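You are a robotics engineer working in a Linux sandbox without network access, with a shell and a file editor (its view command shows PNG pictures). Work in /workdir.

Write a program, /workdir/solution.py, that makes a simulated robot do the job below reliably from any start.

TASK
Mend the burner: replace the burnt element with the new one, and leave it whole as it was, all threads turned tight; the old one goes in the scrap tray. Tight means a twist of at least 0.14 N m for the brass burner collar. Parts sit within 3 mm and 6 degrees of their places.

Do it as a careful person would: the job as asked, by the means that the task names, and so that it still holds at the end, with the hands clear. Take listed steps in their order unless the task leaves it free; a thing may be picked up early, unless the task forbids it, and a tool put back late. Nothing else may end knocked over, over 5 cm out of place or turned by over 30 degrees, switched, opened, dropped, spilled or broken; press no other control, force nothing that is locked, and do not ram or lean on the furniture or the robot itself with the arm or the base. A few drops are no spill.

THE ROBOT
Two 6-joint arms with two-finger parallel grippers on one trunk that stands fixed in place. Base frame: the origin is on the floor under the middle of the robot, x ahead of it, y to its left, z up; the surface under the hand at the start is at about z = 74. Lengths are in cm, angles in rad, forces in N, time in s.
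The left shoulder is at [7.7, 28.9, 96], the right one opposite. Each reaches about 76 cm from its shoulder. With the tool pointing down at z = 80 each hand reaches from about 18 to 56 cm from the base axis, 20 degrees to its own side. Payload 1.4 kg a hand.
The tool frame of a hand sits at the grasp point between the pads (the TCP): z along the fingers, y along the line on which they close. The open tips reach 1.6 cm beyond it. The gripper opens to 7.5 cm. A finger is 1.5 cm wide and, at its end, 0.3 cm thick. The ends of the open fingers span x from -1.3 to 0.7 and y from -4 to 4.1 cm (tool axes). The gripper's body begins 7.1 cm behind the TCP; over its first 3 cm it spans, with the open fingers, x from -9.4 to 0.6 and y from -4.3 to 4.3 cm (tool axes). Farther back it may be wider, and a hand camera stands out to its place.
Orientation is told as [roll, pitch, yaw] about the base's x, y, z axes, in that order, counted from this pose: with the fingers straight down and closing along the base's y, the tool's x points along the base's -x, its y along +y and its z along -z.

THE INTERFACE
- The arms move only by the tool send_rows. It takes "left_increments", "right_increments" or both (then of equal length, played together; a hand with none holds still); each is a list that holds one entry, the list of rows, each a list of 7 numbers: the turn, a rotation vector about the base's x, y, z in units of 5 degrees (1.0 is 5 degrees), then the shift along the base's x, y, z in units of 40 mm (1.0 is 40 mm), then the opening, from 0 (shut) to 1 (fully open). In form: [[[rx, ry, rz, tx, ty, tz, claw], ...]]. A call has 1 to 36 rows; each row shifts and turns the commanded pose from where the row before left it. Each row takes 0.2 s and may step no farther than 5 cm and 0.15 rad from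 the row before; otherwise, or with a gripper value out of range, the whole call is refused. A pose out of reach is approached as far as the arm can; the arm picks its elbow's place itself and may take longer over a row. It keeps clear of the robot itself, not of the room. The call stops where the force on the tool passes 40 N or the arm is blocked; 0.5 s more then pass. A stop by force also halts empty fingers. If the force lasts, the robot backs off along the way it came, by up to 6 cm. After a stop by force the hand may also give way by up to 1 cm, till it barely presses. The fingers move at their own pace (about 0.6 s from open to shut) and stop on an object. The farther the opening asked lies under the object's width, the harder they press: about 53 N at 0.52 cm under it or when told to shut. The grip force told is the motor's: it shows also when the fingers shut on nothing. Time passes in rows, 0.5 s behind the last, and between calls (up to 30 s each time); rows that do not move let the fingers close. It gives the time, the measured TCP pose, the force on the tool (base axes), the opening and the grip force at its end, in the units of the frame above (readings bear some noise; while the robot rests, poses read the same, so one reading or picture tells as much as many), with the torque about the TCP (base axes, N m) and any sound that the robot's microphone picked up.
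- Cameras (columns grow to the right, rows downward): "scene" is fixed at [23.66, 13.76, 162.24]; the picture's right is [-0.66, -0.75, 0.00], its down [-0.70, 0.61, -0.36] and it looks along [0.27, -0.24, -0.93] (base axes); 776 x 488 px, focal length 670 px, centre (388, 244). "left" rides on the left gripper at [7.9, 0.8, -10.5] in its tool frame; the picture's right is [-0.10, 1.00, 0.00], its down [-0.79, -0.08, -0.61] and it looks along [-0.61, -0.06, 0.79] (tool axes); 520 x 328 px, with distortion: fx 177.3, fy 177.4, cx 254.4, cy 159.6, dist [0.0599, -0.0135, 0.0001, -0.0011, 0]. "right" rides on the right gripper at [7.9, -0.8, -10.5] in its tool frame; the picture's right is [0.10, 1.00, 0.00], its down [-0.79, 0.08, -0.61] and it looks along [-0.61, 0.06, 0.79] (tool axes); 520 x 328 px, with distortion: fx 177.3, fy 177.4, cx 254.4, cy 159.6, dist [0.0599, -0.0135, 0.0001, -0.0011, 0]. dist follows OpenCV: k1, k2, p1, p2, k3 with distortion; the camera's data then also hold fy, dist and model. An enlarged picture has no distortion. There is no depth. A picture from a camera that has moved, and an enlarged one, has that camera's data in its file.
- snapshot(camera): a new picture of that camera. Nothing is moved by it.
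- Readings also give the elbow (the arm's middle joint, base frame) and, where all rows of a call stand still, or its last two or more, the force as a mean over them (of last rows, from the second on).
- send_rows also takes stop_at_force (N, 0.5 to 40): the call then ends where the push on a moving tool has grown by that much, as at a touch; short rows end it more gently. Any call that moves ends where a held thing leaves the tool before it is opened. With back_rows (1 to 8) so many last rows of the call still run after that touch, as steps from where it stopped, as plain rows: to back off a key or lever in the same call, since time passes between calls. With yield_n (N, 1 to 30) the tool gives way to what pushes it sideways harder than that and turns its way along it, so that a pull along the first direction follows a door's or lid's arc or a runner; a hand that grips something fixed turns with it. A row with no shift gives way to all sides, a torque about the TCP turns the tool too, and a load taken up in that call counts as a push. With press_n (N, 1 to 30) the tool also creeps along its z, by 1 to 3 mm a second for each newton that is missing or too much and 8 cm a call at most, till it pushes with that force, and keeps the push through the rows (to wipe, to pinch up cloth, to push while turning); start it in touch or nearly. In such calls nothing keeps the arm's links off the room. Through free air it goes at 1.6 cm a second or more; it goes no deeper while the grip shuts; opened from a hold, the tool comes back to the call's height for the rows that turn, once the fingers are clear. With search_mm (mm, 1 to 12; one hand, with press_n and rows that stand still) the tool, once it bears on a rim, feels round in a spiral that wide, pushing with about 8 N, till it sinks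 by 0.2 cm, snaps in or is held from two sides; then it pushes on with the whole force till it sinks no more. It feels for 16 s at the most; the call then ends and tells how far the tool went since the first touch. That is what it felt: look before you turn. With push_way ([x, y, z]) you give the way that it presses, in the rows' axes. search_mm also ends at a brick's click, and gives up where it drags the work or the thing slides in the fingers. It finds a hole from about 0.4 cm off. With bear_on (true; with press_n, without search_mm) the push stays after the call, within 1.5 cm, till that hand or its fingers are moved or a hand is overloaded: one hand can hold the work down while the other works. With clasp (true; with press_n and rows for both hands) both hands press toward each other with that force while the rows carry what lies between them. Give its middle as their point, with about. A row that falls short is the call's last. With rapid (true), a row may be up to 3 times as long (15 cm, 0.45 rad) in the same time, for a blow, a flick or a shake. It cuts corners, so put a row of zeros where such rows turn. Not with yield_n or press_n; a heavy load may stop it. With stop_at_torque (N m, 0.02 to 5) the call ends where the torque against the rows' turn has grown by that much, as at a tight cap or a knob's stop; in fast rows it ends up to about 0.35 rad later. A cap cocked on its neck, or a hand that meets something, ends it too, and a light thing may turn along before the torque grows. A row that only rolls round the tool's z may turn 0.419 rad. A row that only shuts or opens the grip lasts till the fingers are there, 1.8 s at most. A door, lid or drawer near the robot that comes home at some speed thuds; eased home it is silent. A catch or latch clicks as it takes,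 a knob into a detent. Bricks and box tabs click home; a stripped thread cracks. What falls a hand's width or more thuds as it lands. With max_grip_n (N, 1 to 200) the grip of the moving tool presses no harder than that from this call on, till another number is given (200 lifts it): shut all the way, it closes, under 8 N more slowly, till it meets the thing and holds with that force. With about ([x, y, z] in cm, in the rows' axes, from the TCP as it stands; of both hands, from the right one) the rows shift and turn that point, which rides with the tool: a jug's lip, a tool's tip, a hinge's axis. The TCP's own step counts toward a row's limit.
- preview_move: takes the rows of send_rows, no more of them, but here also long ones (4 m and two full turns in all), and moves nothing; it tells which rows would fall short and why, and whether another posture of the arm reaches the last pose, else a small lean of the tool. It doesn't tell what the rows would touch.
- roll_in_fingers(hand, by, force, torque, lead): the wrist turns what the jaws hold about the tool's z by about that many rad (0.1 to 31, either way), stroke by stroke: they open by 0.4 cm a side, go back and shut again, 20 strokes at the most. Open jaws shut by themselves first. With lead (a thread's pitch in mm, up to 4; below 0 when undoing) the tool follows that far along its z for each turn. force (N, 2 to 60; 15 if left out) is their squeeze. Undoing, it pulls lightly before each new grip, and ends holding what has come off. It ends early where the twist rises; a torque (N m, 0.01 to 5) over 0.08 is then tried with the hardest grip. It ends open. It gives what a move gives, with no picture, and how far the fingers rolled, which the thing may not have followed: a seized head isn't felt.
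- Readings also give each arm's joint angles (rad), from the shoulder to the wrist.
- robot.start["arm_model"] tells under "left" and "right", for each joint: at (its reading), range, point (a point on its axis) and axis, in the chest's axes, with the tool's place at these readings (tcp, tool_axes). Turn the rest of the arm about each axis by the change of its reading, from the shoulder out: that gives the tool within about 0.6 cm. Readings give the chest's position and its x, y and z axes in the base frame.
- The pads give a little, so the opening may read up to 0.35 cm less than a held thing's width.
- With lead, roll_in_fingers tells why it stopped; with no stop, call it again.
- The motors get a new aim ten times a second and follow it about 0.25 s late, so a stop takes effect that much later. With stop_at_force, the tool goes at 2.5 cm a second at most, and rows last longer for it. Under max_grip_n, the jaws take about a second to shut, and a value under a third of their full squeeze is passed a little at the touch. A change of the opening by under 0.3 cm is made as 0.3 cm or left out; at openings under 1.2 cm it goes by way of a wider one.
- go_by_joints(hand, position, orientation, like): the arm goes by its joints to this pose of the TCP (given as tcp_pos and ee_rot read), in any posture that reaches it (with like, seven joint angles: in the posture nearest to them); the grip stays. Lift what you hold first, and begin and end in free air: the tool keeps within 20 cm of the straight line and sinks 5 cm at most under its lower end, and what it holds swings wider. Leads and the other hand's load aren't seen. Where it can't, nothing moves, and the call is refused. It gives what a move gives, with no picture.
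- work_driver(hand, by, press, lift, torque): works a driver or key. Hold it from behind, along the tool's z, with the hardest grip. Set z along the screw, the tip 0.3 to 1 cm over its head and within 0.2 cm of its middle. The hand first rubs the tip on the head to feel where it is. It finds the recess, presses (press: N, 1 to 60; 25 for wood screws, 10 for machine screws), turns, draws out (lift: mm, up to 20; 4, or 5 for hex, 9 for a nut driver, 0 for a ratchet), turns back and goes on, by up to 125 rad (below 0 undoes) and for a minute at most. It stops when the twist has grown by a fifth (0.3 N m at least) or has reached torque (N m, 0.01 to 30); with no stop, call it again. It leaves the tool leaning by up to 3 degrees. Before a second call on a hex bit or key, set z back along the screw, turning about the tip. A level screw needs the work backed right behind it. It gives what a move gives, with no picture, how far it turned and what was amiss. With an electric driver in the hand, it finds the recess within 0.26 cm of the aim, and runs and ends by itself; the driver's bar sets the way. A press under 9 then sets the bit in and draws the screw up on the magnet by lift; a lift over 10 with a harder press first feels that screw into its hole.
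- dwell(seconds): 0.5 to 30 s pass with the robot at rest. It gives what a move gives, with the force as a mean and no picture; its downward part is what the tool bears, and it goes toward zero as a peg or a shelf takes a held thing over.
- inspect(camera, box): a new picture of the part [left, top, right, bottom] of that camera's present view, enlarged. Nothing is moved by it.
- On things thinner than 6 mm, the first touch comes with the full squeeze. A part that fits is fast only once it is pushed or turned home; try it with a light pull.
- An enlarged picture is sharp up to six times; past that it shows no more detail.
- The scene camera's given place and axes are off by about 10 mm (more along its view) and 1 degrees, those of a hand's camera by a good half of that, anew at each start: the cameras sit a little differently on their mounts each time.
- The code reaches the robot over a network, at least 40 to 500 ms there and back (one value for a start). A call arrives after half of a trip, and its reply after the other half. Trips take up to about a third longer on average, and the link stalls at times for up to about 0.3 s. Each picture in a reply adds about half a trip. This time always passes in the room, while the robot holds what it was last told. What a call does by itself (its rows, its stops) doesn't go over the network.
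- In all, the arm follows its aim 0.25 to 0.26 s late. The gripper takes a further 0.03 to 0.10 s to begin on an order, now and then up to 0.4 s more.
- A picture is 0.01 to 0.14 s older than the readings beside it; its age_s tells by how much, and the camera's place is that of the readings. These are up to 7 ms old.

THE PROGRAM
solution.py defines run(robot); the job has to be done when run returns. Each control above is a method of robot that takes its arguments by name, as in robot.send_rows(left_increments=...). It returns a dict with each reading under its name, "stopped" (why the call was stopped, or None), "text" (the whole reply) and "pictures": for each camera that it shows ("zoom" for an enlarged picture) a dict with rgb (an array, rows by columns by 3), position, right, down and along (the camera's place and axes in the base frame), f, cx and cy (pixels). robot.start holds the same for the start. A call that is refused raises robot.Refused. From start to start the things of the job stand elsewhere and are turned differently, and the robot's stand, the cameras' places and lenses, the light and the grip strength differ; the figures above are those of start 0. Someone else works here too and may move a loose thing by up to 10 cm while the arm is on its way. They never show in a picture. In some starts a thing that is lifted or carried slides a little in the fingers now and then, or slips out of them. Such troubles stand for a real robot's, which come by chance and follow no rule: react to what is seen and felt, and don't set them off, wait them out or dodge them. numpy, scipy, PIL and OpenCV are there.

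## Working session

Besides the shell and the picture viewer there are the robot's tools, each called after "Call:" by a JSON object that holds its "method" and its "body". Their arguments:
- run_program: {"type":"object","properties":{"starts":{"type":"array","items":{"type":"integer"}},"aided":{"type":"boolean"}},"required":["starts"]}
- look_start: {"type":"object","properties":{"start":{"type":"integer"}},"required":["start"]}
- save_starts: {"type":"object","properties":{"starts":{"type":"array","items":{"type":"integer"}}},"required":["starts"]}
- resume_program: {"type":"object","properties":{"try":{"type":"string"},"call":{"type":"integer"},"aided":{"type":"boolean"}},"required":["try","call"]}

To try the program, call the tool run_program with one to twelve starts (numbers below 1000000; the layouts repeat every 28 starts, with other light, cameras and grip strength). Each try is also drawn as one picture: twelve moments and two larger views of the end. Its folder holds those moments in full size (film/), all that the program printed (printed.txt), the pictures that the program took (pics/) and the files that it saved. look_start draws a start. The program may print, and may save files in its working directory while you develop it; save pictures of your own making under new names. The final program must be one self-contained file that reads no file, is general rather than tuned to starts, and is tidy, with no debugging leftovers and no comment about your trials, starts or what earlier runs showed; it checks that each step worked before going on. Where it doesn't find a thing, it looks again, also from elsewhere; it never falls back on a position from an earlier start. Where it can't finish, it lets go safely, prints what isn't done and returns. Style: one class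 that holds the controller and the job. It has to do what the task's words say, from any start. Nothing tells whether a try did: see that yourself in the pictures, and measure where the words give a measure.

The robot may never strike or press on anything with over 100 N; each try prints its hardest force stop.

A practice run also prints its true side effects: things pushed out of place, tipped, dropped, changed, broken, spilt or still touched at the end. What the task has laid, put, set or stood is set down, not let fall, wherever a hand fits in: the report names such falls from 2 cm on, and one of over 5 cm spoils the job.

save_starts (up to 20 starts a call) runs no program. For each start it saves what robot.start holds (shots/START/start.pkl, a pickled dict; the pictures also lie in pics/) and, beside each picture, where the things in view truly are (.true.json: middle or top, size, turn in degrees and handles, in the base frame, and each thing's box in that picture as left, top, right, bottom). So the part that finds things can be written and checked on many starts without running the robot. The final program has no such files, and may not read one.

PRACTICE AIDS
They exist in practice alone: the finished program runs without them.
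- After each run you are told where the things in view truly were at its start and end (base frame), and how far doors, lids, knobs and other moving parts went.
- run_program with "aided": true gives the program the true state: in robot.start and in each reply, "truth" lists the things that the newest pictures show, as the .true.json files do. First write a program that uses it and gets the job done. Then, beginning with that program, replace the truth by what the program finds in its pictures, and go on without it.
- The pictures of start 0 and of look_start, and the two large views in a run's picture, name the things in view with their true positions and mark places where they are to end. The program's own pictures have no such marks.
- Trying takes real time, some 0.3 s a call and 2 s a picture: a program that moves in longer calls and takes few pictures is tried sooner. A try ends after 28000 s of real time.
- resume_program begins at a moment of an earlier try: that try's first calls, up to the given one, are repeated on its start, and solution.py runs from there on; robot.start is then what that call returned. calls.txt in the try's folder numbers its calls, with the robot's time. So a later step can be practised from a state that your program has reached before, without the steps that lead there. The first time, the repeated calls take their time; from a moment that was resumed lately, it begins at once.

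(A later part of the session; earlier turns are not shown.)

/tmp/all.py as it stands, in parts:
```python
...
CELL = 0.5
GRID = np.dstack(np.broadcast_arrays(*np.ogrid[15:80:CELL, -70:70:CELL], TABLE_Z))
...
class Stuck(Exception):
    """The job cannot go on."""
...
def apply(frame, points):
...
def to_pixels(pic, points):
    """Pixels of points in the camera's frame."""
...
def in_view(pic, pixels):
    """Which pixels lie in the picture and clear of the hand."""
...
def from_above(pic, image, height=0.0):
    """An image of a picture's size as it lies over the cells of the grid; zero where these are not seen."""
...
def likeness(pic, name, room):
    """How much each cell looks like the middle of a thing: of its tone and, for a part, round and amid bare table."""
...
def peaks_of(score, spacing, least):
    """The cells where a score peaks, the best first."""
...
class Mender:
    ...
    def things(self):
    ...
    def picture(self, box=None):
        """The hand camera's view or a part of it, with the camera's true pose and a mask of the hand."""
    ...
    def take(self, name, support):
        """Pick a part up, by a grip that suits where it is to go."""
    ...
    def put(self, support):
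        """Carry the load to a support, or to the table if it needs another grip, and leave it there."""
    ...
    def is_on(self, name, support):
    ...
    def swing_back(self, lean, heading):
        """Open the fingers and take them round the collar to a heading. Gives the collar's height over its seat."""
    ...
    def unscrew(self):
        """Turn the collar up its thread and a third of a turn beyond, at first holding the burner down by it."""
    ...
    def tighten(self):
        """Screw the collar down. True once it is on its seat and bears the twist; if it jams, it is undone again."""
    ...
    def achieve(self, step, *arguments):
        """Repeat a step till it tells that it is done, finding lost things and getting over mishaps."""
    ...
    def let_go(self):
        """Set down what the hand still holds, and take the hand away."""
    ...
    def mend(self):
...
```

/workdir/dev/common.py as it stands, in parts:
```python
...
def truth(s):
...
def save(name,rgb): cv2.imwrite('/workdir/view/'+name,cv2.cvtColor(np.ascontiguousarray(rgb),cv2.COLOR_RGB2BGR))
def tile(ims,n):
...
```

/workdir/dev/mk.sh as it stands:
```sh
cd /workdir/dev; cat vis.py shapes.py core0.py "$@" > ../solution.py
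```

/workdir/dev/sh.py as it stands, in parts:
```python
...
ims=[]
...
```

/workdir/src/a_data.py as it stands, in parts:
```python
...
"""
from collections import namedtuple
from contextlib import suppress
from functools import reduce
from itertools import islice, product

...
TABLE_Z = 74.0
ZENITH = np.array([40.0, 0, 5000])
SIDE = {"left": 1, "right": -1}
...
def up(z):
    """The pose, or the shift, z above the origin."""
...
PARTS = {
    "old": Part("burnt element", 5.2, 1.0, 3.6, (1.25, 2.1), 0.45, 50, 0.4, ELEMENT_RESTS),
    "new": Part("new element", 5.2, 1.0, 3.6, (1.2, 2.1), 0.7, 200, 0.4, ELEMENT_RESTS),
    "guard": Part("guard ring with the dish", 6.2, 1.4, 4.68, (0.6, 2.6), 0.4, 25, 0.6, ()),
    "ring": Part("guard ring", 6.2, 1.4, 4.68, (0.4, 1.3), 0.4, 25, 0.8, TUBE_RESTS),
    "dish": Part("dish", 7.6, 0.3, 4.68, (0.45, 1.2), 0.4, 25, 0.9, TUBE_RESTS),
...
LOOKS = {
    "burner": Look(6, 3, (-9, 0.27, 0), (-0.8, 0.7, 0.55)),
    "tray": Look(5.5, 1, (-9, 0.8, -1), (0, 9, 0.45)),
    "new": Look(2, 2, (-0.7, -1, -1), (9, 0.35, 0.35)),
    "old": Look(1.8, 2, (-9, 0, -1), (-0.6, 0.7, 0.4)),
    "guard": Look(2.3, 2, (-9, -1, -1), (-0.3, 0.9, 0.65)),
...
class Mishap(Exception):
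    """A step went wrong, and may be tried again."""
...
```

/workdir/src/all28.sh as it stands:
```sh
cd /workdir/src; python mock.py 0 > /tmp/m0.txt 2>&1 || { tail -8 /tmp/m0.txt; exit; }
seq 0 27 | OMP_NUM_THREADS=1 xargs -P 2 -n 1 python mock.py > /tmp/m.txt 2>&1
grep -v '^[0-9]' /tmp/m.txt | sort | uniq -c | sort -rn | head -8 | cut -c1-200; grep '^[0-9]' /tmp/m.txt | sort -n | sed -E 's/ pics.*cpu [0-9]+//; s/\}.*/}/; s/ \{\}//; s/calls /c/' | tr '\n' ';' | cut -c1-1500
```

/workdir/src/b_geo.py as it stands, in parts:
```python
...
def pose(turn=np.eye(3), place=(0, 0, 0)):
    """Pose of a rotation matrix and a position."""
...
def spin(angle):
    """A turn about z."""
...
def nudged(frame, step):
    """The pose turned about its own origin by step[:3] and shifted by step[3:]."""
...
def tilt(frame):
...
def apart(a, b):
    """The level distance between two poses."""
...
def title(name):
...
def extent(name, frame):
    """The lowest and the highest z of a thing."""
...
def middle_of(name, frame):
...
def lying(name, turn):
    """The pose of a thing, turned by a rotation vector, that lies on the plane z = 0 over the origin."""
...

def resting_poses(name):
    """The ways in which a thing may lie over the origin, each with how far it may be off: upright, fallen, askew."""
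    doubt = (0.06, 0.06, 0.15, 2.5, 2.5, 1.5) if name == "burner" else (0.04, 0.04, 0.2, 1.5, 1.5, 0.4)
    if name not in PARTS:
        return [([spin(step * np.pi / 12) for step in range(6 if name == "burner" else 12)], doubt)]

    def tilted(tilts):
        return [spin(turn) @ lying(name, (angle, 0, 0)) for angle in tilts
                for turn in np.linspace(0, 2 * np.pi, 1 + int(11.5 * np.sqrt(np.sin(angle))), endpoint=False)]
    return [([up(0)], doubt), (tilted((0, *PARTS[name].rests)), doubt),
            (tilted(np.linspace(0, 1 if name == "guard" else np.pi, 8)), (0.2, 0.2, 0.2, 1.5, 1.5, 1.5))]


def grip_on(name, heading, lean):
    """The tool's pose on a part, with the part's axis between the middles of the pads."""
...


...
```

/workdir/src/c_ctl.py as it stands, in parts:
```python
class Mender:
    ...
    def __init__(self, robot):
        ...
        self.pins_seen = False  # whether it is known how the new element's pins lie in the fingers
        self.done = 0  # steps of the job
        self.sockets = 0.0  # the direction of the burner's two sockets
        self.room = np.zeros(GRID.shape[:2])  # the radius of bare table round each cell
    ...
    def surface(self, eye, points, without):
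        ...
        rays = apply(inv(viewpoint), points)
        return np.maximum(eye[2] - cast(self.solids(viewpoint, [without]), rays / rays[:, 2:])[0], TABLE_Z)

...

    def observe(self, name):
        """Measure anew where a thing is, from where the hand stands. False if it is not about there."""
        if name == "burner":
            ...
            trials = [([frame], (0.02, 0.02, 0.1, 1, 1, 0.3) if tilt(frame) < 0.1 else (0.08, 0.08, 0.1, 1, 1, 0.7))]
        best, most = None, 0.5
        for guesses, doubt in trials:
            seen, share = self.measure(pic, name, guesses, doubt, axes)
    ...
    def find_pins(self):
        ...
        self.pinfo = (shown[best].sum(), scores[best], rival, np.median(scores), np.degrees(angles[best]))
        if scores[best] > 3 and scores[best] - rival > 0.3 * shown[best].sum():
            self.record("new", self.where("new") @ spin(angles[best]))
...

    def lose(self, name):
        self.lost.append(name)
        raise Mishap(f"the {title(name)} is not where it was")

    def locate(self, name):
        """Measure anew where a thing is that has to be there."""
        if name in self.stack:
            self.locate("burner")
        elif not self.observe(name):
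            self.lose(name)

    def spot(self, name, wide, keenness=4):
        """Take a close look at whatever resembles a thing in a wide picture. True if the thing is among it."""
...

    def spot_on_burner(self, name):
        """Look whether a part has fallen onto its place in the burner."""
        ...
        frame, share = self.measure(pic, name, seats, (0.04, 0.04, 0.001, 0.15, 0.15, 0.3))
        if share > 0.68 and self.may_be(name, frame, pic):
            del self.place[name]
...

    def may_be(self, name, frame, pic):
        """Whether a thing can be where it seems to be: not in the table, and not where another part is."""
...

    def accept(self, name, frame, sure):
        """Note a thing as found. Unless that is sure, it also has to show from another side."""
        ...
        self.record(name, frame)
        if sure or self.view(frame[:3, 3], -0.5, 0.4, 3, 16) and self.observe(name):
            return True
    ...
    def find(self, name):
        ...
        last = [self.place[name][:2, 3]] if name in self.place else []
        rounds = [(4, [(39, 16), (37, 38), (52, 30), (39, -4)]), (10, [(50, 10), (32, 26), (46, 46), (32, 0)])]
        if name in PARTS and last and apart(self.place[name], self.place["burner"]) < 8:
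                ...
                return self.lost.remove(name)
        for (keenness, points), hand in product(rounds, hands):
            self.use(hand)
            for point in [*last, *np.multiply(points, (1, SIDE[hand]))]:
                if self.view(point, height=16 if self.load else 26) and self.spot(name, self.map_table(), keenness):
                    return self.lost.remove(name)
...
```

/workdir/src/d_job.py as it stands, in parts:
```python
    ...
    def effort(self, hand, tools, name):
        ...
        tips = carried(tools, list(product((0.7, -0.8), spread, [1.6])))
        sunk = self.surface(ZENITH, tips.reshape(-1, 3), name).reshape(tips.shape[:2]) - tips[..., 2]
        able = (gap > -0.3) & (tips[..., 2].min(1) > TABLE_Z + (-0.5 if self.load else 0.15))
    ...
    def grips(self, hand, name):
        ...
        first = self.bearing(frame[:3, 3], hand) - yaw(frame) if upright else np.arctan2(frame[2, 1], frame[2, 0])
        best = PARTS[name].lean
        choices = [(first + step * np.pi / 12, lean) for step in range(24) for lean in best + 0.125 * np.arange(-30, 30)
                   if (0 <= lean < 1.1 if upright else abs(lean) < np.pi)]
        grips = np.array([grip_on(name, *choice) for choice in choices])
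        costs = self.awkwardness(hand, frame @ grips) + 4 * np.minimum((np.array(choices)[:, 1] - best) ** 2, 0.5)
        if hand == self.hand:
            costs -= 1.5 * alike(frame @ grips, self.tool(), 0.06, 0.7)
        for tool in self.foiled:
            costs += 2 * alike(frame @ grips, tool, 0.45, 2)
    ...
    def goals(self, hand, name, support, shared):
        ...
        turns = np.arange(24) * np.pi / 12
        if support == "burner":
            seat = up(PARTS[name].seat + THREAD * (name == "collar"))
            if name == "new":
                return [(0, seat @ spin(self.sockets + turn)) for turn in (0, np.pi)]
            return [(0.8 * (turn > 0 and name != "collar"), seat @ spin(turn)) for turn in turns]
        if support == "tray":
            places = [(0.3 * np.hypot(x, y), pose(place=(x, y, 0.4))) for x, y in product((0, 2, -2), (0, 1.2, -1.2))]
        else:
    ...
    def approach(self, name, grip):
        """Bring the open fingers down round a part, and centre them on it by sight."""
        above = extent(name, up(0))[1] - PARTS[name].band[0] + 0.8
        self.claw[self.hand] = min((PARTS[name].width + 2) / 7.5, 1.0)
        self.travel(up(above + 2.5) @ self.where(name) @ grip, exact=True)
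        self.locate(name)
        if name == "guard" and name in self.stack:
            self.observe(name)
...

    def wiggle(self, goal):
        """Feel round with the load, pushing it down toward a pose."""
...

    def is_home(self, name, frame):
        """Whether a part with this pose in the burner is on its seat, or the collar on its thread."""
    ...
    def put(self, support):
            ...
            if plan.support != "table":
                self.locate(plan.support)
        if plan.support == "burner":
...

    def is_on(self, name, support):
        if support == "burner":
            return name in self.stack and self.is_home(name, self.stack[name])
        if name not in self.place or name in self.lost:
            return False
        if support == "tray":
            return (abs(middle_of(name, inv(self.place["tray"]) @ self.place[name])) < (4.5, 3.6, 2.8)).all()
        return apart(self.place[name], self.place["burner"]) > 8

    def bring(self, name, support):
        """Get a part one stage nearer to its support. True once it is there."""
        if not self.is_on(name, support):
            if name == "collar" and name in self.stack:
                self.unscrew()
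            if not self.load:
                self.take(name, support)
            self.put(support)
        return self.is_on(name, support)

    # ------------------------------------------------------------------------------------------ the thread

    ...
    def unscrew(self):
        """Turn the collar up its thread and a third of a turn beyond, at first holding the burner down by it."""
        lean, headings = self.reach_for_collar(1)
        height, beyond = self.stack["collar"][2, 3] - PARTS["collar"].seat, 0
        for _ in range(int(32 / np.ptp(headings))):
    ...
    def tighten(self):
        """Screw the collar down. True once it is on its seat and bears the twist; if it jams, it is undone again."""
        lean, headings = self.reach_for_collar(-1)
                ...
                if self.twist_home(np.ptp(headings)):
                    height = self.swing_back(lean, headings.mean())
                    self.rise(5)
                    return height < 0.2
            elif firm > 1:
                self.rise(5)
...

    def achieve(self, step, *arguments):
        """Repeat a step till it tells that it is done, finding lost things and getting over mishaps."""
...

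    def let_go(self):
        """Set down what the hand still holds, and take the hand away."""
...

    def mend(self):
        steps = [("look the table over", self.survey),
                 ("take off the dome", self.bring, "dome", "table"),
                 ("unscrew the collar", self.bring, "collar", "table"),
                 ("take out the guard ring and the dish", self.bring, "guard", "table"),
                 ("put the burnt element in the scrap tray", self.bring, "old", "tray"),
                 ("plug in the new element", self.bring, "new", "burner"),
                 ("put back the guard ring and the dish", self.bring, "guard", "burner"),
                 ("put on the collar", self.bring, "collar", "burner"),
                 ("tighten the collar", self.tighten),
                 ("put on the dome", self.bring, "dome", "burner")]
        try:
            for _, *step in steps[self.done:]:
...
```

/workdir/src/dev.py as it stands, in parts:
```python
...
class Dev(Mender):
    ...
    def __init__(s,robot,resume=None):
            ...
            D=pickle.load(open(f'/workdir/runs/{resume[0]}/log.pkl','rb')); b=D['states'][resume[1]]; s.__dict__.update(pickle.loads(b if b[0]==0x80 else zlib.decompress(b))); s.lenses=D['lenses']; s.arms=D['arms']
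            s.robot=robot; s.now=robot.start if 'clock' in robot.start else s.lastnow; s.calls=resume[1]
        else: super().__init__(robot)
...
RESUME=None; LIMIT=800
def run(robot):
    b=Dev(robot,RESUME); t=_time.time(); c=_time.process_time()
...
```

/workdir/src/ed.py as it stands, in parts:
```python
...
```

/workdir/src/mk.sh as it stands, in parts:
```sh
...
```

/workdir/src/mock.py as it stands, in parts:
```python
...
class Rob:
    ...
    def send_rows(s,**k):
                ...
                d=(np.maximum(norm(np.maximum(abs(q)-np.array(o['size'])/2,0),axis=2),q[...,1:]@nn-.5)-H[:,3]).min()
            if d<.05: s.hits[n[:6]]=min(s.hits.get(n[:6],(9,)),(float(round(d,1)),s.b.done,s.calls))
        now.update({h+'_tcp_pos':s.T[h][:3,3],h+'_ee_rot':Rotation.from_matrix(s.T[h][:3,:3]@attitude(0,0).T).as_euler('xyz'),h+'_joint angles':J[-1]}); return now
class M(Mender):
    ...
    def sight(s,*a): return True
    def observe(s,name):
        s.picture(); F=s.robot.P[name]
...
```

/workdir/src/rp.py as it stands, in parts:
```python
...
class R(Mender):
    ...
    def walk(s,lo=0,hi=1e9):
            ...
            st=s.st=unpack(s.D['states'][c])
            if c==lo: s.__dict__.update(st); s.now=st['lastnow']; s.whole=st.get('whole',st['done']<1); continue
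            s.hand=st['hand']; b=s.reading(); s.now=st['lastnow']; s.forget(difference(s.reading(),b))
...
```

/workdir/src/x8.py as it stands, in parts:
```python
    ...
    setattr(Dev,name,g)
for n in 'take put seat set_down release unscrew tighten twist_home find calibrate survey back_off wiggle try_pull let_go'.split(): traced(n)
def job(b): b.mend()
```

View /workdir/view/a.png

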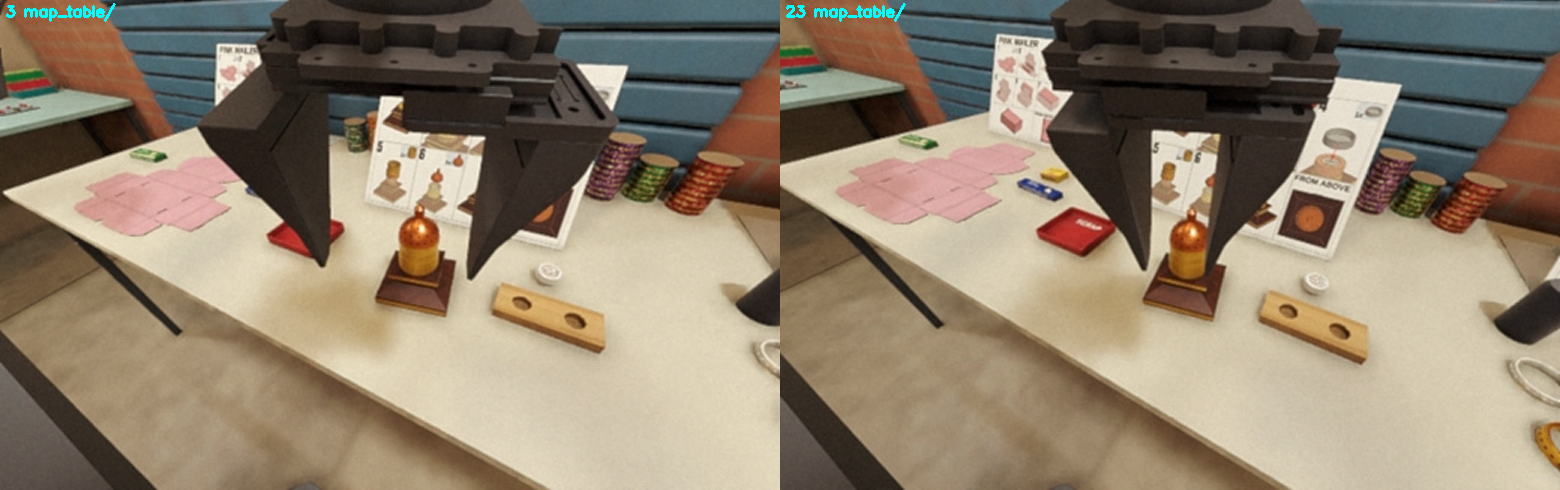

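```bash
cd /workdir/src && cat > g4.py <<'E'
from off import *
import common
rows=[]
for d in sorted(glob.glob('/workdir/runs/02[4567]*')):
    try: D=load(d.split('/')[-1])
    except Exception: continue
    tn=None
    for l in D['log']:
        if TRUE['new'] in l['truth']: tn=l['truth'][TRUE['new']]
        if l['tag'].startswith('map_table') and tn and l['call'] in D['states']:
            st=unpack(D['states'][l['call']])
            if 'burner' in st['lost']: continue
            rows.append((d[-11:],l,st,np.array(tn['centre'])))
pickle.dump(rows,open('/tmp/wide.pkl','wb')); print(len(rows))
print(sorted(round(norm(np.subtract(common.truth(n)[TRUE['new']]['centre'],common.truth(n)[TRUE['burner']]['centre'])[:2])) for n in range(28)))
print(sorted(round(norm(np.subtract(common.truth(n)[TRUE['tray']]['centre'],common.truth(n)[TRUE['burner']]['centre'])[:2])) for n in range(28)))
E
python g4.py; cat > g5.py <<'E'
from off import *
rows=pickle.load(open('/tmp/wide.pkl','rb')); out=[]
for d,l,st,c in rows:
    pic=picture(l); px=to_pixels(pic,apply(inv(pic['pose']),[c+(0,0,1)]))
    if not in_view(pic,px)[0]: continue
    sc=likeness(pic,'new',st['room']); far=norm(GRID-st['place']['burner'][:3,3],axis=2)
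    r=[]
    for s in (sc,sc/(1+(far/30)**4)):
        pk=list(islice(peaks_of(s,4,.003),15)); k=[i for i,p in enumerate(pk) if norm(GRID[p][:2]-c[:2])<3]; r.append(k[0] if k else 99)
    out.append(r)
out=np.array(out); print(len(out),*[sorted(o.tolist())[::-1][:25] for o in out.T],sep='\n')
E
python g5.py
```

```text
104
[12, 12, 13, 14, 14, 15, 15, 15, 16, 17, 17, 18, 19, 19, 21, 21, 23, 26, 27, 28, 28, 29, 31, 32, 36, 37, 38, 40]
[15, 15, 17, 17, 18, 18, 18, 19, 19, 19, 20, 20, 20, 21, 21, 21, 21, 22, 22, 22, 23, 24, 25, 25, 27, 27, 29, 29]
82
[99, 99, 99, 99, 99, 99, 99, 99, 99, 99, 99, 99, 99, 99, 99, 99, 14, 13, 12, 7, 5, 5, 3, 3, 3]
[99, 99, 99, 99, 99, 99, 99, 99, 99, 99, 99, 99, 99, 99, 11, 10, 10, 9, 6, 6, 5, 3, 2, 2, 2]
```

```bash
cd /workdir/src && cat > g5.py <<'E'
from off import *
import off
rows=pickle.load(open('/tmp/wide.pkl','rb')); out=[]
def r2(light, seen, radius, n=4, eps=.03):
    dx, dy = np.gradient(light) * cv2.erode(seen, None)
    edges = (dx + 1j * dy) ** 2 / (dx * dx + dy * dy + 0.03 ** 2)
    x, y = np.mgrid[-7:8, -7:8] * CELL
    angle=np.arctan2(y, x)
    rings = np.exp(2j * angle) * (np.hypot(x, y) > 0.7) * (np.hypot(x, y) < radius + 0.4)
    votes=[]
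    for k in range(n):
        s=rings*(np.cos(angle-2*np.pi*k/n)>np.cos(np.pi/n)-.05)
        votes.append(np.maximum(cv2.filter2D(edges.real, -1, s.real) + cv2.filter2D(edges.imag, -1, s.imag),0)/abs(s).sum()+eps)
    return cv2.dilate(np.prod(votes,0)**(1/n)-eps, None)
r0=off.roundness
for d,l,st,c in rows:
    pic=picture(l); px=to_pixels(pic,apply(inv(pic['pose']),[c+(0,0,1)]))
    if not in_view(pic,px)[0] or TRUE['new'] not in l['truth']: continue
    steep=norm(c-pic['pose'][:3,3])/(pic['pose'][2,3]-74)
    if steep>2.5: continue
    far=norm(GRID-st['place']['burner'][:3,3],axis=2); r=[]
    reach=np.minimum(norm(GRID-(7.7,29,96),axis=2),norm(GRID-(7.7,-29,96),axis=2))<73
    for f in (r0,r2,lambda *a:r2(*a,6),lambda *a:r2(*a,6,.1)):
        off.roundness=f; sc=likeness(pic,'new',st['room'])*reach
        for s in (sc,sc/(1+(far/35)**2)):
            pk=list(islice(peaks_of(s,4,.001),15)); k=[i for i,p in enumerate(pk) if norm(GRID[p][:2]-c[:2])<3+3*(l['hand'] not in st['calibrated'])]; r.append(k[0] if k else 99)
    out.append(r)
    if r[3]>3: print(d,l['call'],'%.1f'%steep,r)
out=np.array(out); print(len(out),*[sorted(o.tolist())[::-1][:25] for o in out.T],sep='\n')
E
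python g5.py
```

```text
/024_start1 251 1.1 [99, 99, 99, 99, 99, 99, 99, 99]
024_start14 33 1.0 [12, 6, 14, 8, 14, 8, 14, 9]
024_start37 28 1.3 [99, 5, 99, 6, 99, 5, 99, 5]
024_start37 225 1.0 [99, 99, 99, 99, 99, 99, 99, 99]
/024_start8 25 1.6 [99, 99, 99, 99, 99, 10, 99, 99]
/024_start8 28 1.6 [14, 10, 11, 9, 9, 9, 11, 9]
026_start37 28 1.3 [13, 5, 99, 9, 9, 5, 12, 4]
026_start37 356 1.1 [99, 99, 99, 99, 99, 99, 99, 99]
/026_start8 26 1.6 [99, 99, 99, 99, 99, 99, 99, 99]
/026_start8 29 1.6 [99, 14, 99, 10, 9, 7, 13, 11]
/026_start8 60 1.6 [5, 13, 5, 6, 3, 6, 5, 13]
/026_start8 74 1.3 [1, 5, 5, 6, 6, 6, 3, 5]
/027_start0 368 1.1 [99, 99, 99, 99, 99, 99, 99, 99]
027_start10 24 1.6 [99, 99, 99, 99, 99, 99, 99, 99]
027_start12 269 2.2 [99, 99, 99, 99, 99, 99, 99, 99]
027_start12 281 2.2 [99, 99, 99, 99, 99, 99, 99, 99]
/027_start7 249 1.0 [99, 99, 99, 99, 99, 99, 99, 99]
/027_start8 26 1.6 [99, 99, 99, 99, 99, 11, 99, 14]
/027_start8 29 1.6 [99, 10, 99, 9, 12, 9, 99, 12]
/027_start8 238 1.1 [99, 99, 99, 99, 99, 99, 99, 99]
/027_start8 244 1.2 [99, 99, 99, 99, 99, 99, 99, 99]
82
[99, 99, 99, 99, 99, 99, 99, 99, 99, 99, 99, 99, 99, 99, 99, 99, 14, 13, 12, 7, 5, 5, 3, 3, 3]
[99, 99, 99, 99, 99, 99, 99, 99, 99, 99, 99, 99, 99, 14, 13, 10, 10, 7, 6, 5, 5, 5, 2, 2, 1]
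[99, 99, 99, 99, 99, 99, 99, 99, 99, 99, 99, 99, 99, 99, 99, 99, 99, 14, 11, 5, 5, 3, 3, 2, 2]
[99, 99, 99, 99, 99, 99, 99, 99, 99, 99, 99, 99, 99, 10, 9, 9, 9, 8, 6, 6, 6, 3, 2, 2, 1]
[99, 99, 99, 99, 99, 99, 99, 99, 99, 99, 99, 99, 99, 99, 99, 14, 12, 9, 9, 9, 6, 6, 3, 3, 3]
[99, 99, 99, 99, 99, 99, 99, 99, 99, 99, 99, 99, 11, 10, 9, 9, 8, 7, 7, 6, 6, 5, 5, 3, 1]
[99, 99, 99, 99, 99, 99, 99, 99, 99, 99, 99, 99, 99, 99, 99, 99, 14, 13, 12, 11, 6, 5, 4, 3, 3]
[99, 99, 99, 99, 99, 99, 99, 99, 99, 99, 99, 99, 99, 14, 13, 12, 11, 9, 9, 9, 5, 5, 4, 3, 1]
```

```bash
cd /workdir/src && cat > g6.py <<'E'
from off import *
rows=pickle.load(open('/tmp/wide.pkl','rb')); ims=[]
for d,l,st,c in rows:
    if (d.strip('/'),l['call']) not in (('024_start14',33),('026_start37',28),('027_start8',26),('027_start10',24)): continue
    pic=picture(l); sc=likeness(pic,'new',st['room']); top=np.dstack([from_above(pic,pic['soft'][...,k],2) for k in range(3)])
    both=np.vstack([x[::-1,::-1] for x in (top,np.dstack([sc/sc.max()*255]*3))]).clip(0,255).astype(np.uint8)
    both=cv2.resize(both,None,fx=2.7,fy=2.7,interpolation=cv2.INTER_CUBIC)
    for k in (0,1): cv2.circle(both,(int((70-c[1])*2*2.7),int(((80-c[0])*2+130*k)*2.7)),22,(255,0,0),1)
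    ims.append(both); print(d,sc.max())
save('a.png',tile(ims,2))
E
python g6.py
```

```text
024_start14 0.12868016844889724
026_start37 0.2613877873468802
027_start10 0.18790410390179843
/027_start8 0.25304815748807413
```

View /workdir/view/a.png

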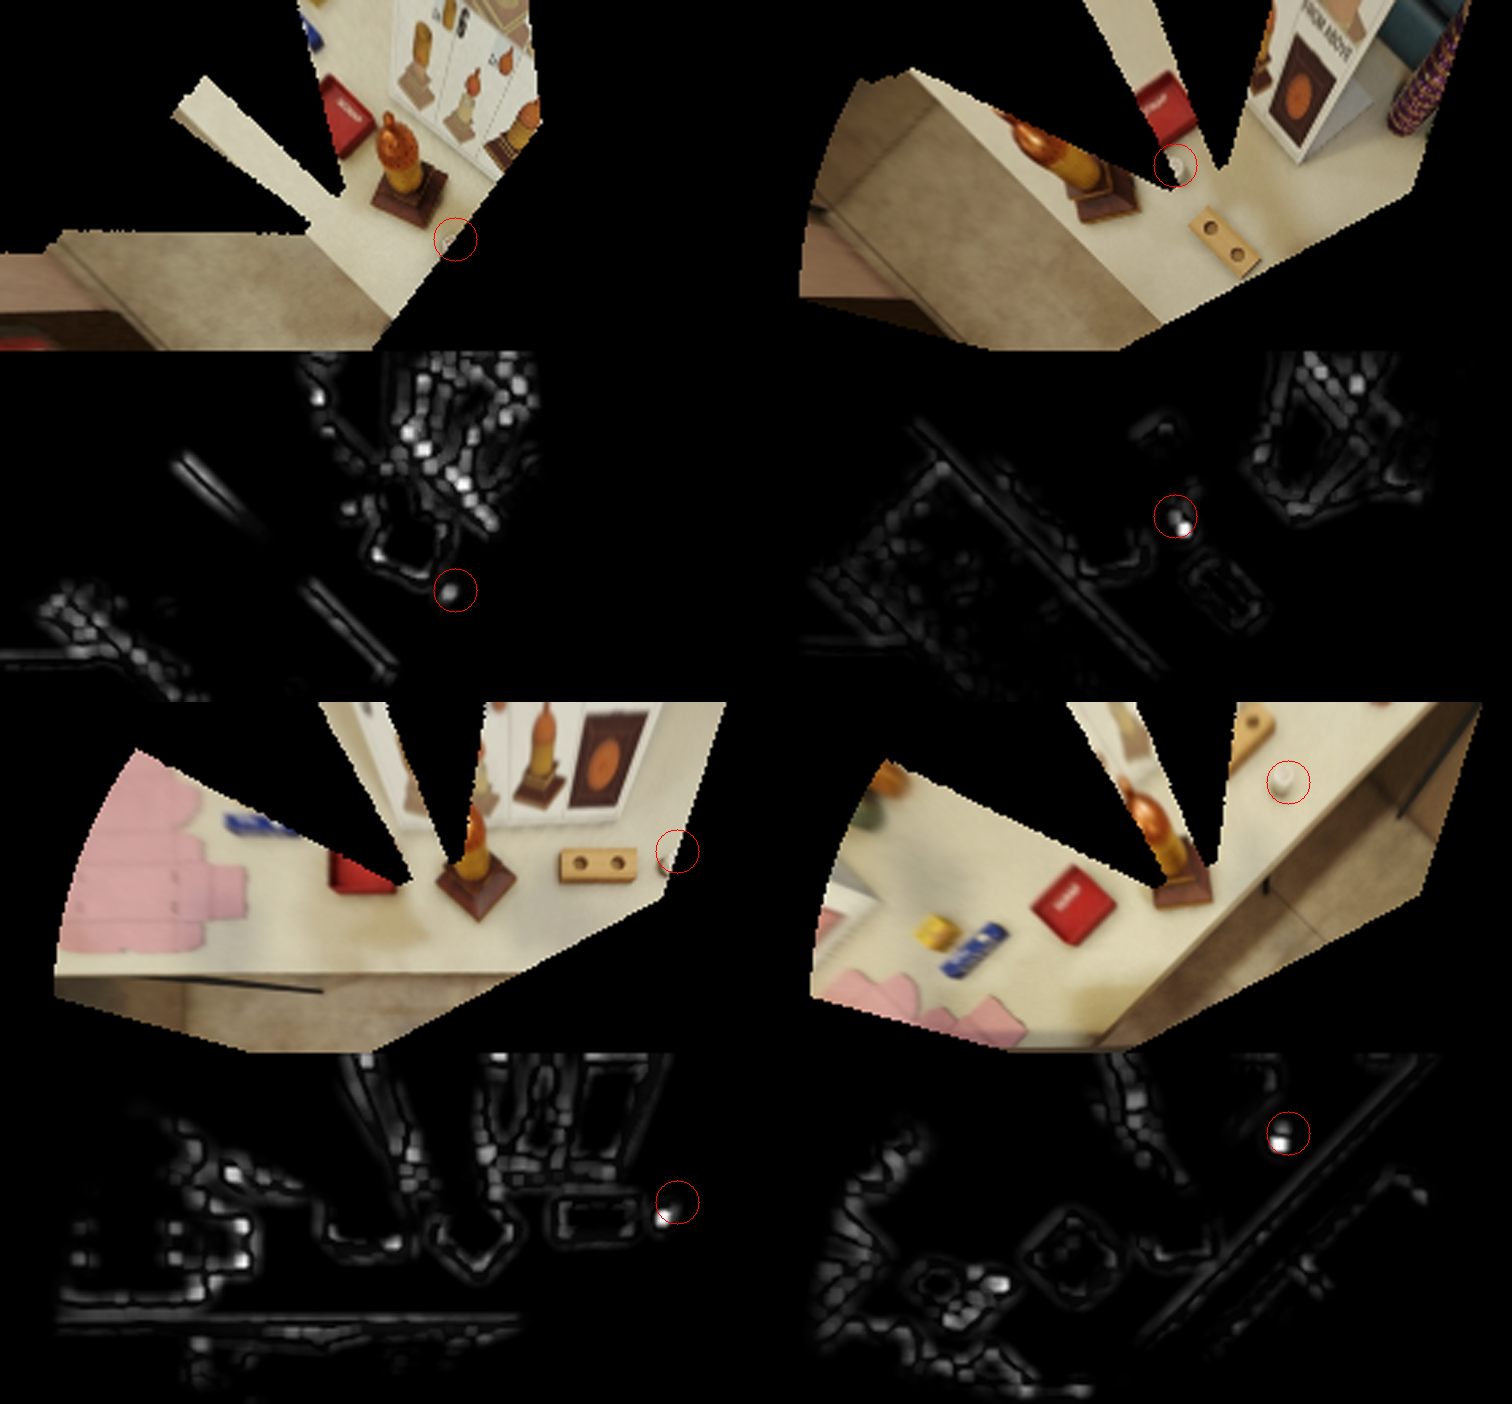

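```bash
cd /workdir/src && cp a_data.py b_geo.py c_ctl.py d_job.py old/ && python - <<'E'
from ed import *
# --- pins
C.rep('''        if scores[best] > 3 and scores[best] - rival > 0.3 * shown[best].sum():''','''        if min(scores[best] / 0.3, (scores[best] - rival) / 0.12) > max(shown[best].sum(), 25):''')
D.rep('''        best = PARTS[name].lean
        choices = [(first + step * np.pi / 12, lean) for step in range(24) for lean in best + 0.125 * np.arange(-30, 30)
                   if (0 <= lean < 1.1 if upright else abs(lean) < np.pi)]
        grips = np.array([grip_on(name, *choice) for choice in choices])
        costs = self.awkwardness(hand, frame @ grips) + 4 * np.minimum((np.array(choices)[:, 1] - best) ** 2, 0.5)
''','''        best = PARTS[name].lean
        choices = [(first + step * np.pi / 12, lean) for step in range(24) for lean in best + 0.125 * np.arange(-30, 30)
                   if (0 <= lean < 1.1 if upright else abs(lean) < np.pi)]
        grips, leans = np.array([grip_on(name, *choice) for choice in choices]), np.array(choices)[:, 1]
        costs = self.awkwardness(hand, frame @ grips) + 4 * np.minimum((leans - best) ** 2, 0.5)
        if name == "new" and upright and not self.pins_seen:
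            costs += 3 * (leans < best)  # from a steeper hand the pins are hidden under the element
''')
# --- finding
C.sub('''    def spot(self, name, wide, keenness=4):''','''    def spot_on_burner''','''    def spot(self, name, wide, keen=False):
        """Take a close look at whatever resembles a thing in a wide picture. True if the thing is among it."""
        look, last = LOOKS[name], self.place.get(name)
        score = likeness(wide, name, self.room)
        score[np.min([norm(GRID - self.shoulder(hand), axis=2) for hand in SIDE], axis=0) > 73] = 0
        for near, span in ((last, 12), (self.place.get("burner"), 35)):
            if near is not None:
                score /= 1 + np.minimum(norm(GRID[..., :2] - near[:2, 3], axis=2) / span, 2) ** 2
        cells = list(islice(peaks_of(score, 2 * look.radius, 0.001), 12 if keen else 5))
        closeups, best, most = {}, None, 0.5
        for (poses, doubt, askew), cell in product(resting_poses(name), cells):
            eye, point = wide["pose"][:3, 3], GRID[cell] + (0, 0, look.height)
            if askew and not keen and (last is None or norm(point[:2] - last[:2, 3]) > 14):
                continue
            if name in PARTS:
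                point += (self.surface(eye, [point], PARTS) - TABLE_Z) * (eye - point) / (eye - point)[2]
            if cell not in closeups:
                closeups[cell] = self.shoot(point, 2 * look.radius + 2)
            frame, share = self.measure(closeups[cell], name, pose(place=point - (0, 0, look.height)) @ poses, doubt)
            share -= 0.05 * askew
            if share > most and self.may_be(name, frame, closeups[cell], 2.5 if keen else 1.1):
                best, most = frame, share
            if most > 0.72:
                break
        return best is not None and self.accept(name, best, sure=most > 0.72 and tilt(best) < 0.2)

''')
C.rep('''        if share > 0.68 and self.may_be(name, frame, pic):''','''        if share > 0.68 and self.may_be(name, frame, pic, np.inf):''')
C.sub('''    def may_be(''','''    def accept''','''    def may_be(self, name, frame, pic, slack):
        """Whether a thing can be where it seems to be: within slack cm of a support, and not where another part is."""
        if name not in PARTS:
            return True
        if name == "guard" and self.clay_seen(pic, frame) != (True, False):
            return False
        middle = middle_of(name, frame)
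        support = self.surface(ZENITH, middle + list(product((0, 1.5, -1.5), (0, 1.5, -1.5), [0])), PARTS).max()
        others = [other for other in self.place if other in PARTS and other not in self.lost]
        return TABLE_Z - 1.2 < extent(name, frame)[0] < support + slack and all(
            norm((middle - middle_of(other, self.place[other]))[:2]) > 2.5
            for other in others if {name, other} != {"ring", "dish"})

''')
C.rep('''        if sure or self.view(frame[:3, 3], -0.5, 0.4, 3, 16) and self.observe(name):''','''        if sure or self.view(frame[:3, 3], -0.5, 0.4, 3, 16) and self.observe(name, least=0.58):''')
C.rep('''    def observe(self, name):
        """Measure anew where a thing is, from where the hand stands. False if it is not about there."""''','''    def observe(self, name, least=0.5):
        """Measure anew where a thing is, from where the hand stands. False if too few of its edges show there."""''')
C.rep('''        best, most = None, 0.5
        for guesses, doubt in trials:''','''        best, most = None, least
        for guesses, doubt in trials:''')
C.rep('''        rounds = [(4, [(39, 16), (37, 38), (52, 30), (39, -4)]), (10, [(50, 10), (32, 26), (46, 46), (32, 0)])]''','''        rounds = {False: [(39, 16), (37, 38), (52, 30), (39, -4)], True: [(50, 10), (32, 26), (46, 46), (32, 0)]}''')
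C.rep('''        for (keenness, points), hand in product(rounds, hands):''','''        for (keen, points), hand in product(rounds.items(), hands):''')
C.rep('''self.map_table(), keenness)''','''self.map_table(), keen)''')
C.rep('''cast(self.solids(viewpoint, [without]), rays''','''cast(self.solids(viewpoint, list(without)), rays''')
D.rep('''tips.reshape(-1, 3), name)''','''tips.reshape(-1, 3), [name])''')
B.sub('''def resting_poses(name):''','''def grip_on''','''def resting_poses(name):
    """The ways in which a thing may lie over the origin: its poses, how far they may be off, and whether it is askew."""
    doubt = (0.06, 0.06, 0.15, 2.5, 2.5, 1.5) if name == "burner" else (0.04, 0.04, 0.2, 1.5, 1.5, 0.4)
    if name not in PARTS:
        return [([spin(step * np.pi / 12) for step in range(6 if name == "burner" else 12)], doubt, False)]

    def tilted(tilts):
        return [spin(turn) @ lying(name, (angle, 0, 0)) for angle in tilts
                for turn in np.linspace(0, 2 * np.pi, 1 + int(11.5 * np.sqrt(np.sin(angle))), endpoint=False)]
    return [([up(0)], doubt, False), (tilted((0, *PARTS[name].rests)), doubt, False),
            (tilted(np.linspace(0, 1 if name == "guard" else np.pi, 8)), (0.2, 0.2, 0.2, 1.5, 1.5, 1.5), True)]


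''')
# --- seating
D.sub('''    def wiggle(self, goal):''','''    def is_home''','''    def ease_down(self, goal):
        """Take the load down to a pose in small steps, so that it cannot press on a loose part that it meets."""
        tool = self.carrying(goal)
        for level in np.arange(self.tool()[2, 3] - tool[2, 3], 0, -0.3)[1:]:
            self.push(up(level) @ tool, pace=0.3)
            if self.tool()[2, 3] > tool[2, 3] + level + 0.38:
                self.rise(PARTS[self.load].entry + 2.5)
                if self.view(goal[:3, 3], 0, 0.25, -5, 22):
                    self.locate("burner")
                    self.confirm("guard" if "guard" in self.stack else "dish")
                raise Mishap(f"the {title(self.load)} caught on its way down")

    def wiggle(self, goal):
        """Feel round with the load, pushing it down toward a pose."""
        tool = self.carrying(goal)
        tool[2, 3] = self.tool()[2, 3] - 0.7
        aim, phase = nudged(self.as_read([tool])[0], self.sag[self.hand]), np.linspace(0, 6 * np.pi, 34)
        circles = np.cos(np.outer(phase, (0, 0, 1.6, 1, 1, 0)) + (0, 0, 0, 0, np.pi / 2, 0)) * (0, 0, 0.15, 0.6, 0.6, 0)
        self.send([nudged(aim, step) for step in circles * np.sin(phase / 6)[:, None] ** 2])

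    def seat(self, goal):
        """Centre the load over the burner by sight, and slide it home."""
        name = self.load
        if name == "collar":
            goal = pose(place=self.stack.get("guard", self.stack.get("dish"))[:3, 3] * (0.5, 0.5, 0)) @ goal
        for height, tolerance in ((1, 0), (0.5, 0.07), (0.5, 0.08), (0.5, 0.1), (0.5, 0.12)):
            self.move(self.carrying(up(PARTS[name].entry + height) @ self.place["burner"] @ goal), pace=0.6, exact=True)
            self.locate("burner")
            self.check_load()
            if apart(self.where(name), self.place["burner"] @ goal) < tolerance:
                break
        if name == "collar":
            self.ease_down(up(0.5) @ self.place["burner"] @ goal)
        for wiggles in (False, True):
            if wiggles:
                self.wiggle(self.place["burner"] @ goal)
            self.lower(self.place["burner"] @ goal)
            self.locate("burner")
            self.observe(name)
            if self.is_home(name, inv(self.place["burner"]) @ self.where(name)):
                return
        raise Mishap(f"the {title(name)} did not go home")

''')
D.rep('''        if support == "burner":
            self.locate("burner")
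        if not self.observe(name):
            self.stack.pop(name, None)
            self.place[name] = frame
            self.lose(name)
''','''        if support == "burner":
            self.locate("burner")
        self.confirm(name)
''')
C.sub('''    def lose(self, name):''','''    def spot(self''','''    def lose(self, name):
        self.place[name] = self.where(name)
        self.stack.pop(name, None)
        self.lost.append(name)
        raise Mishap(f"the {title(name)} is not where it was")

    def confirm(self, name):
        """Measure anew where a thing is that has to be there."""
        if not self.observe(name):
            self.lose(name)

''')
D.s=D.s.replace('self.locate("burner")','self.confirm("burner")').replace('self.locate(plan.support)','self.confirm(plan.support)'); D.w()
D.rep('''        self.locate(name)
        if name == "guard" and name in self.stack:''','''        self.confirm(landmark)
        if name == "guard" and name in self.stack:''')
D.rep('''            self.locate(name)
''','''            self.confirm(landmark)
''')
D.rep('''        above = extent(name, up(0))[1] - PARTS[name].band[0] + 0.8
''','''        above = extent(name, up(0))[1] - PARTS[name].band[0] + 0.8
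        landmark = "burner" if name in self.stack else name
''')
E
grep -n "locate" [a-k]_*.py mock.py dev.py | head
```

```text
(no output)
```

```bash
cd /workdir/src && python - <<'E'
from ed import *
D.rep('''self.view(goal[:3, 3], 0, 0.25, -5, 22)''','''self.view(goal[:3, 3], 0, 0.5, 0, 19)''')
D.sub('''    def is_on(self, name, support):''','''    # ------------------------------------------------------------------------------------------ the thread''','''    def is_on(self, name, support):
        if support == "burner":
            return name in self.stack and self.is_home(name, self.stack[name])
        if name not in self.place or name in self.lost:
            return False
        if support == "tray":
            return (abs(middle_of(name, inv(self.place["tray"]) @ self.place[name])) < (4.5, 3.6, 2.8)).all()
        return apart(self.place[name], self.place["burner"]) > 8

    def bring(self, name, support):
        """Get a part one stage nearer to being on its support, and the collar to being tight."""
        if name == "collar" and support == "burner" and self.is_on(name, support):
            return self.tighten()
        if name == "collar" and name in self.stack:
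            self.unscrew()
        if not self.load:
            self.take(name, support)
        self.put(support)

''')
D.rep('''        lean, headings = self.reach_for_collar(1)
''','''        self.tight = False
        lean, headings = self.reach_for_collar(1)
''')
D.rep('''        """Screw the collar down. True once it is on its seat and bears the twist; if it jams, it is undone again."""''','''        """Screw the collar down till it is on its seat and bears the twist; if it jams, it is undone again."""''')
D.rep('''                    height = self.swing_back(lean, headings.mean())
                    self.rise(5)
                    return height < 0.2
''','''                    self.tight = self.swing_back(lean, headings.mean()) < 0.2
                    return self.rise(5)
''')
D.rep('''                self.map_table()
        return True
''','''                self.map_table()
        self.surveyed = True
''')
D.sub('''    def achieve(self''','''    def let_go''','''    def to_do(self):
        """What is left of the job, in order: each part that has to be moved, and where to."""
        order = ["new", *(("ring", "dish") if "ring" in self.things() else ["guard"]), "collar", "dome"]
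        missing = list(dropwhile(lambda name: self.is_on(name, "burner") and (name != "collar" or self.tight), order))
        clearing = [(name, "table") for name in missing[:0:-1]] + [("old", "tray")]
        return [step for step in clearing if not self.is_on(*step)] + [(name, "burner") for name in missing]

    def next_step(self):
        """The method that comes next, with its arguments; None once the job is done."""
        if self.lost:
            return self.find, "burner" if "burner" in self.lost else self.lost[0]
        if not self.surveyed:
            return self.survey,
        for name, support in self.to_do()[:1]:
            return (self.bring, name, support) if self.load in (None, name) else (self.put, "table")

    def work(self):
        """Take step after step, getting over mishaps, till nothing is left to do."""
        tries, mishaps, shaken = Counter(), Counter(), False
        while step := (self.back_off,) if shaken else self.next_step():
            tries[step] += 1
            if tries[step] > (40 if shaken else 12):
                raise Stuck("a step failed again and again")
            try:
                step[0](*step[1:])
                shaken = False
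            except Mishap as mishap:
                print(f"Trying again: {mishap}.")
                shaken = True
                mishaps[self.load] += 1
                if self.load and mishaps[self.load] % 3 == 0:
                    self.regrip.add(self.load)

''')
D.sub('''    def mend(self):''','''def run(robot)''','''    def mend(self):
        try:
            self.work()
            print("The burner is mended.")
        except (Stuck, self.robot.Refused) as trouble:
            left = "; ".join(f"{title(name)} to the {support}" for name, support in self.to_do())
            print(f"Giving up: {trouble}. Not done: {left}{'' if self.tight else '; tightening the collar'}.")
        finally:
            self.let_go()


''')
C.rep('''        self.done = 0  # steps of the job
''','''        self.surveyed = False  # whether the table round the burner is mapped
        self.tight = False  # whether the collar has been screwed on and its twist measured
''')
A.rep('from collections import namedtuple','from collections import Counter, namedtuple').rep('import islice, product','import dropwhile, islice, product')
E
sed -i 's/s\.b\.done/len(s.b.to_do())/; s/def observe(s,name):/def observe(s,name,least=0):/' mock.py; sed -i "s/; s.whole=st.get('whole',st\['done'\]<1)//" rp.py
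sed -i "s/            s.robot=robot; s.now=robot.start if/            s.__dict__.setdefault('surveyed',True); s.__dict__.setdefault('tight',False)\n&/" dev.py; python --version; sh all28.sh
```

```text
Python 3.13.15
     28 The burner is mended.
0 t688 c217;1 t684 c217;2 t685 c217;3 t679 c217;4 t682 c217;5 t687 c217;6 t680 c217;7 t695 c217;8 t688 c217;9 t727 c224;10 t685 c217;11 t683 c217;12 t687 c217;13 t689 c217;14 t712 c217;15 t685 c217;16 t679 c214;17 t687 c217;18 t715 c224;19 t688 c217;20 t719 c224;21 t679 c217;22 t688 c217;23 t689 c217;24 t691 c215;25 t684 c217 {'spares': (-0.3, 3, 119)};26 t684 c217;27 t680 c217;
```

```bash
cd /workdir/src && sed -i "s/back_off wiggle try_pull/back_off wiggle ease_down try_pull/" dev.py && sh mk.sh x8.py
```

```text
(no output)
```

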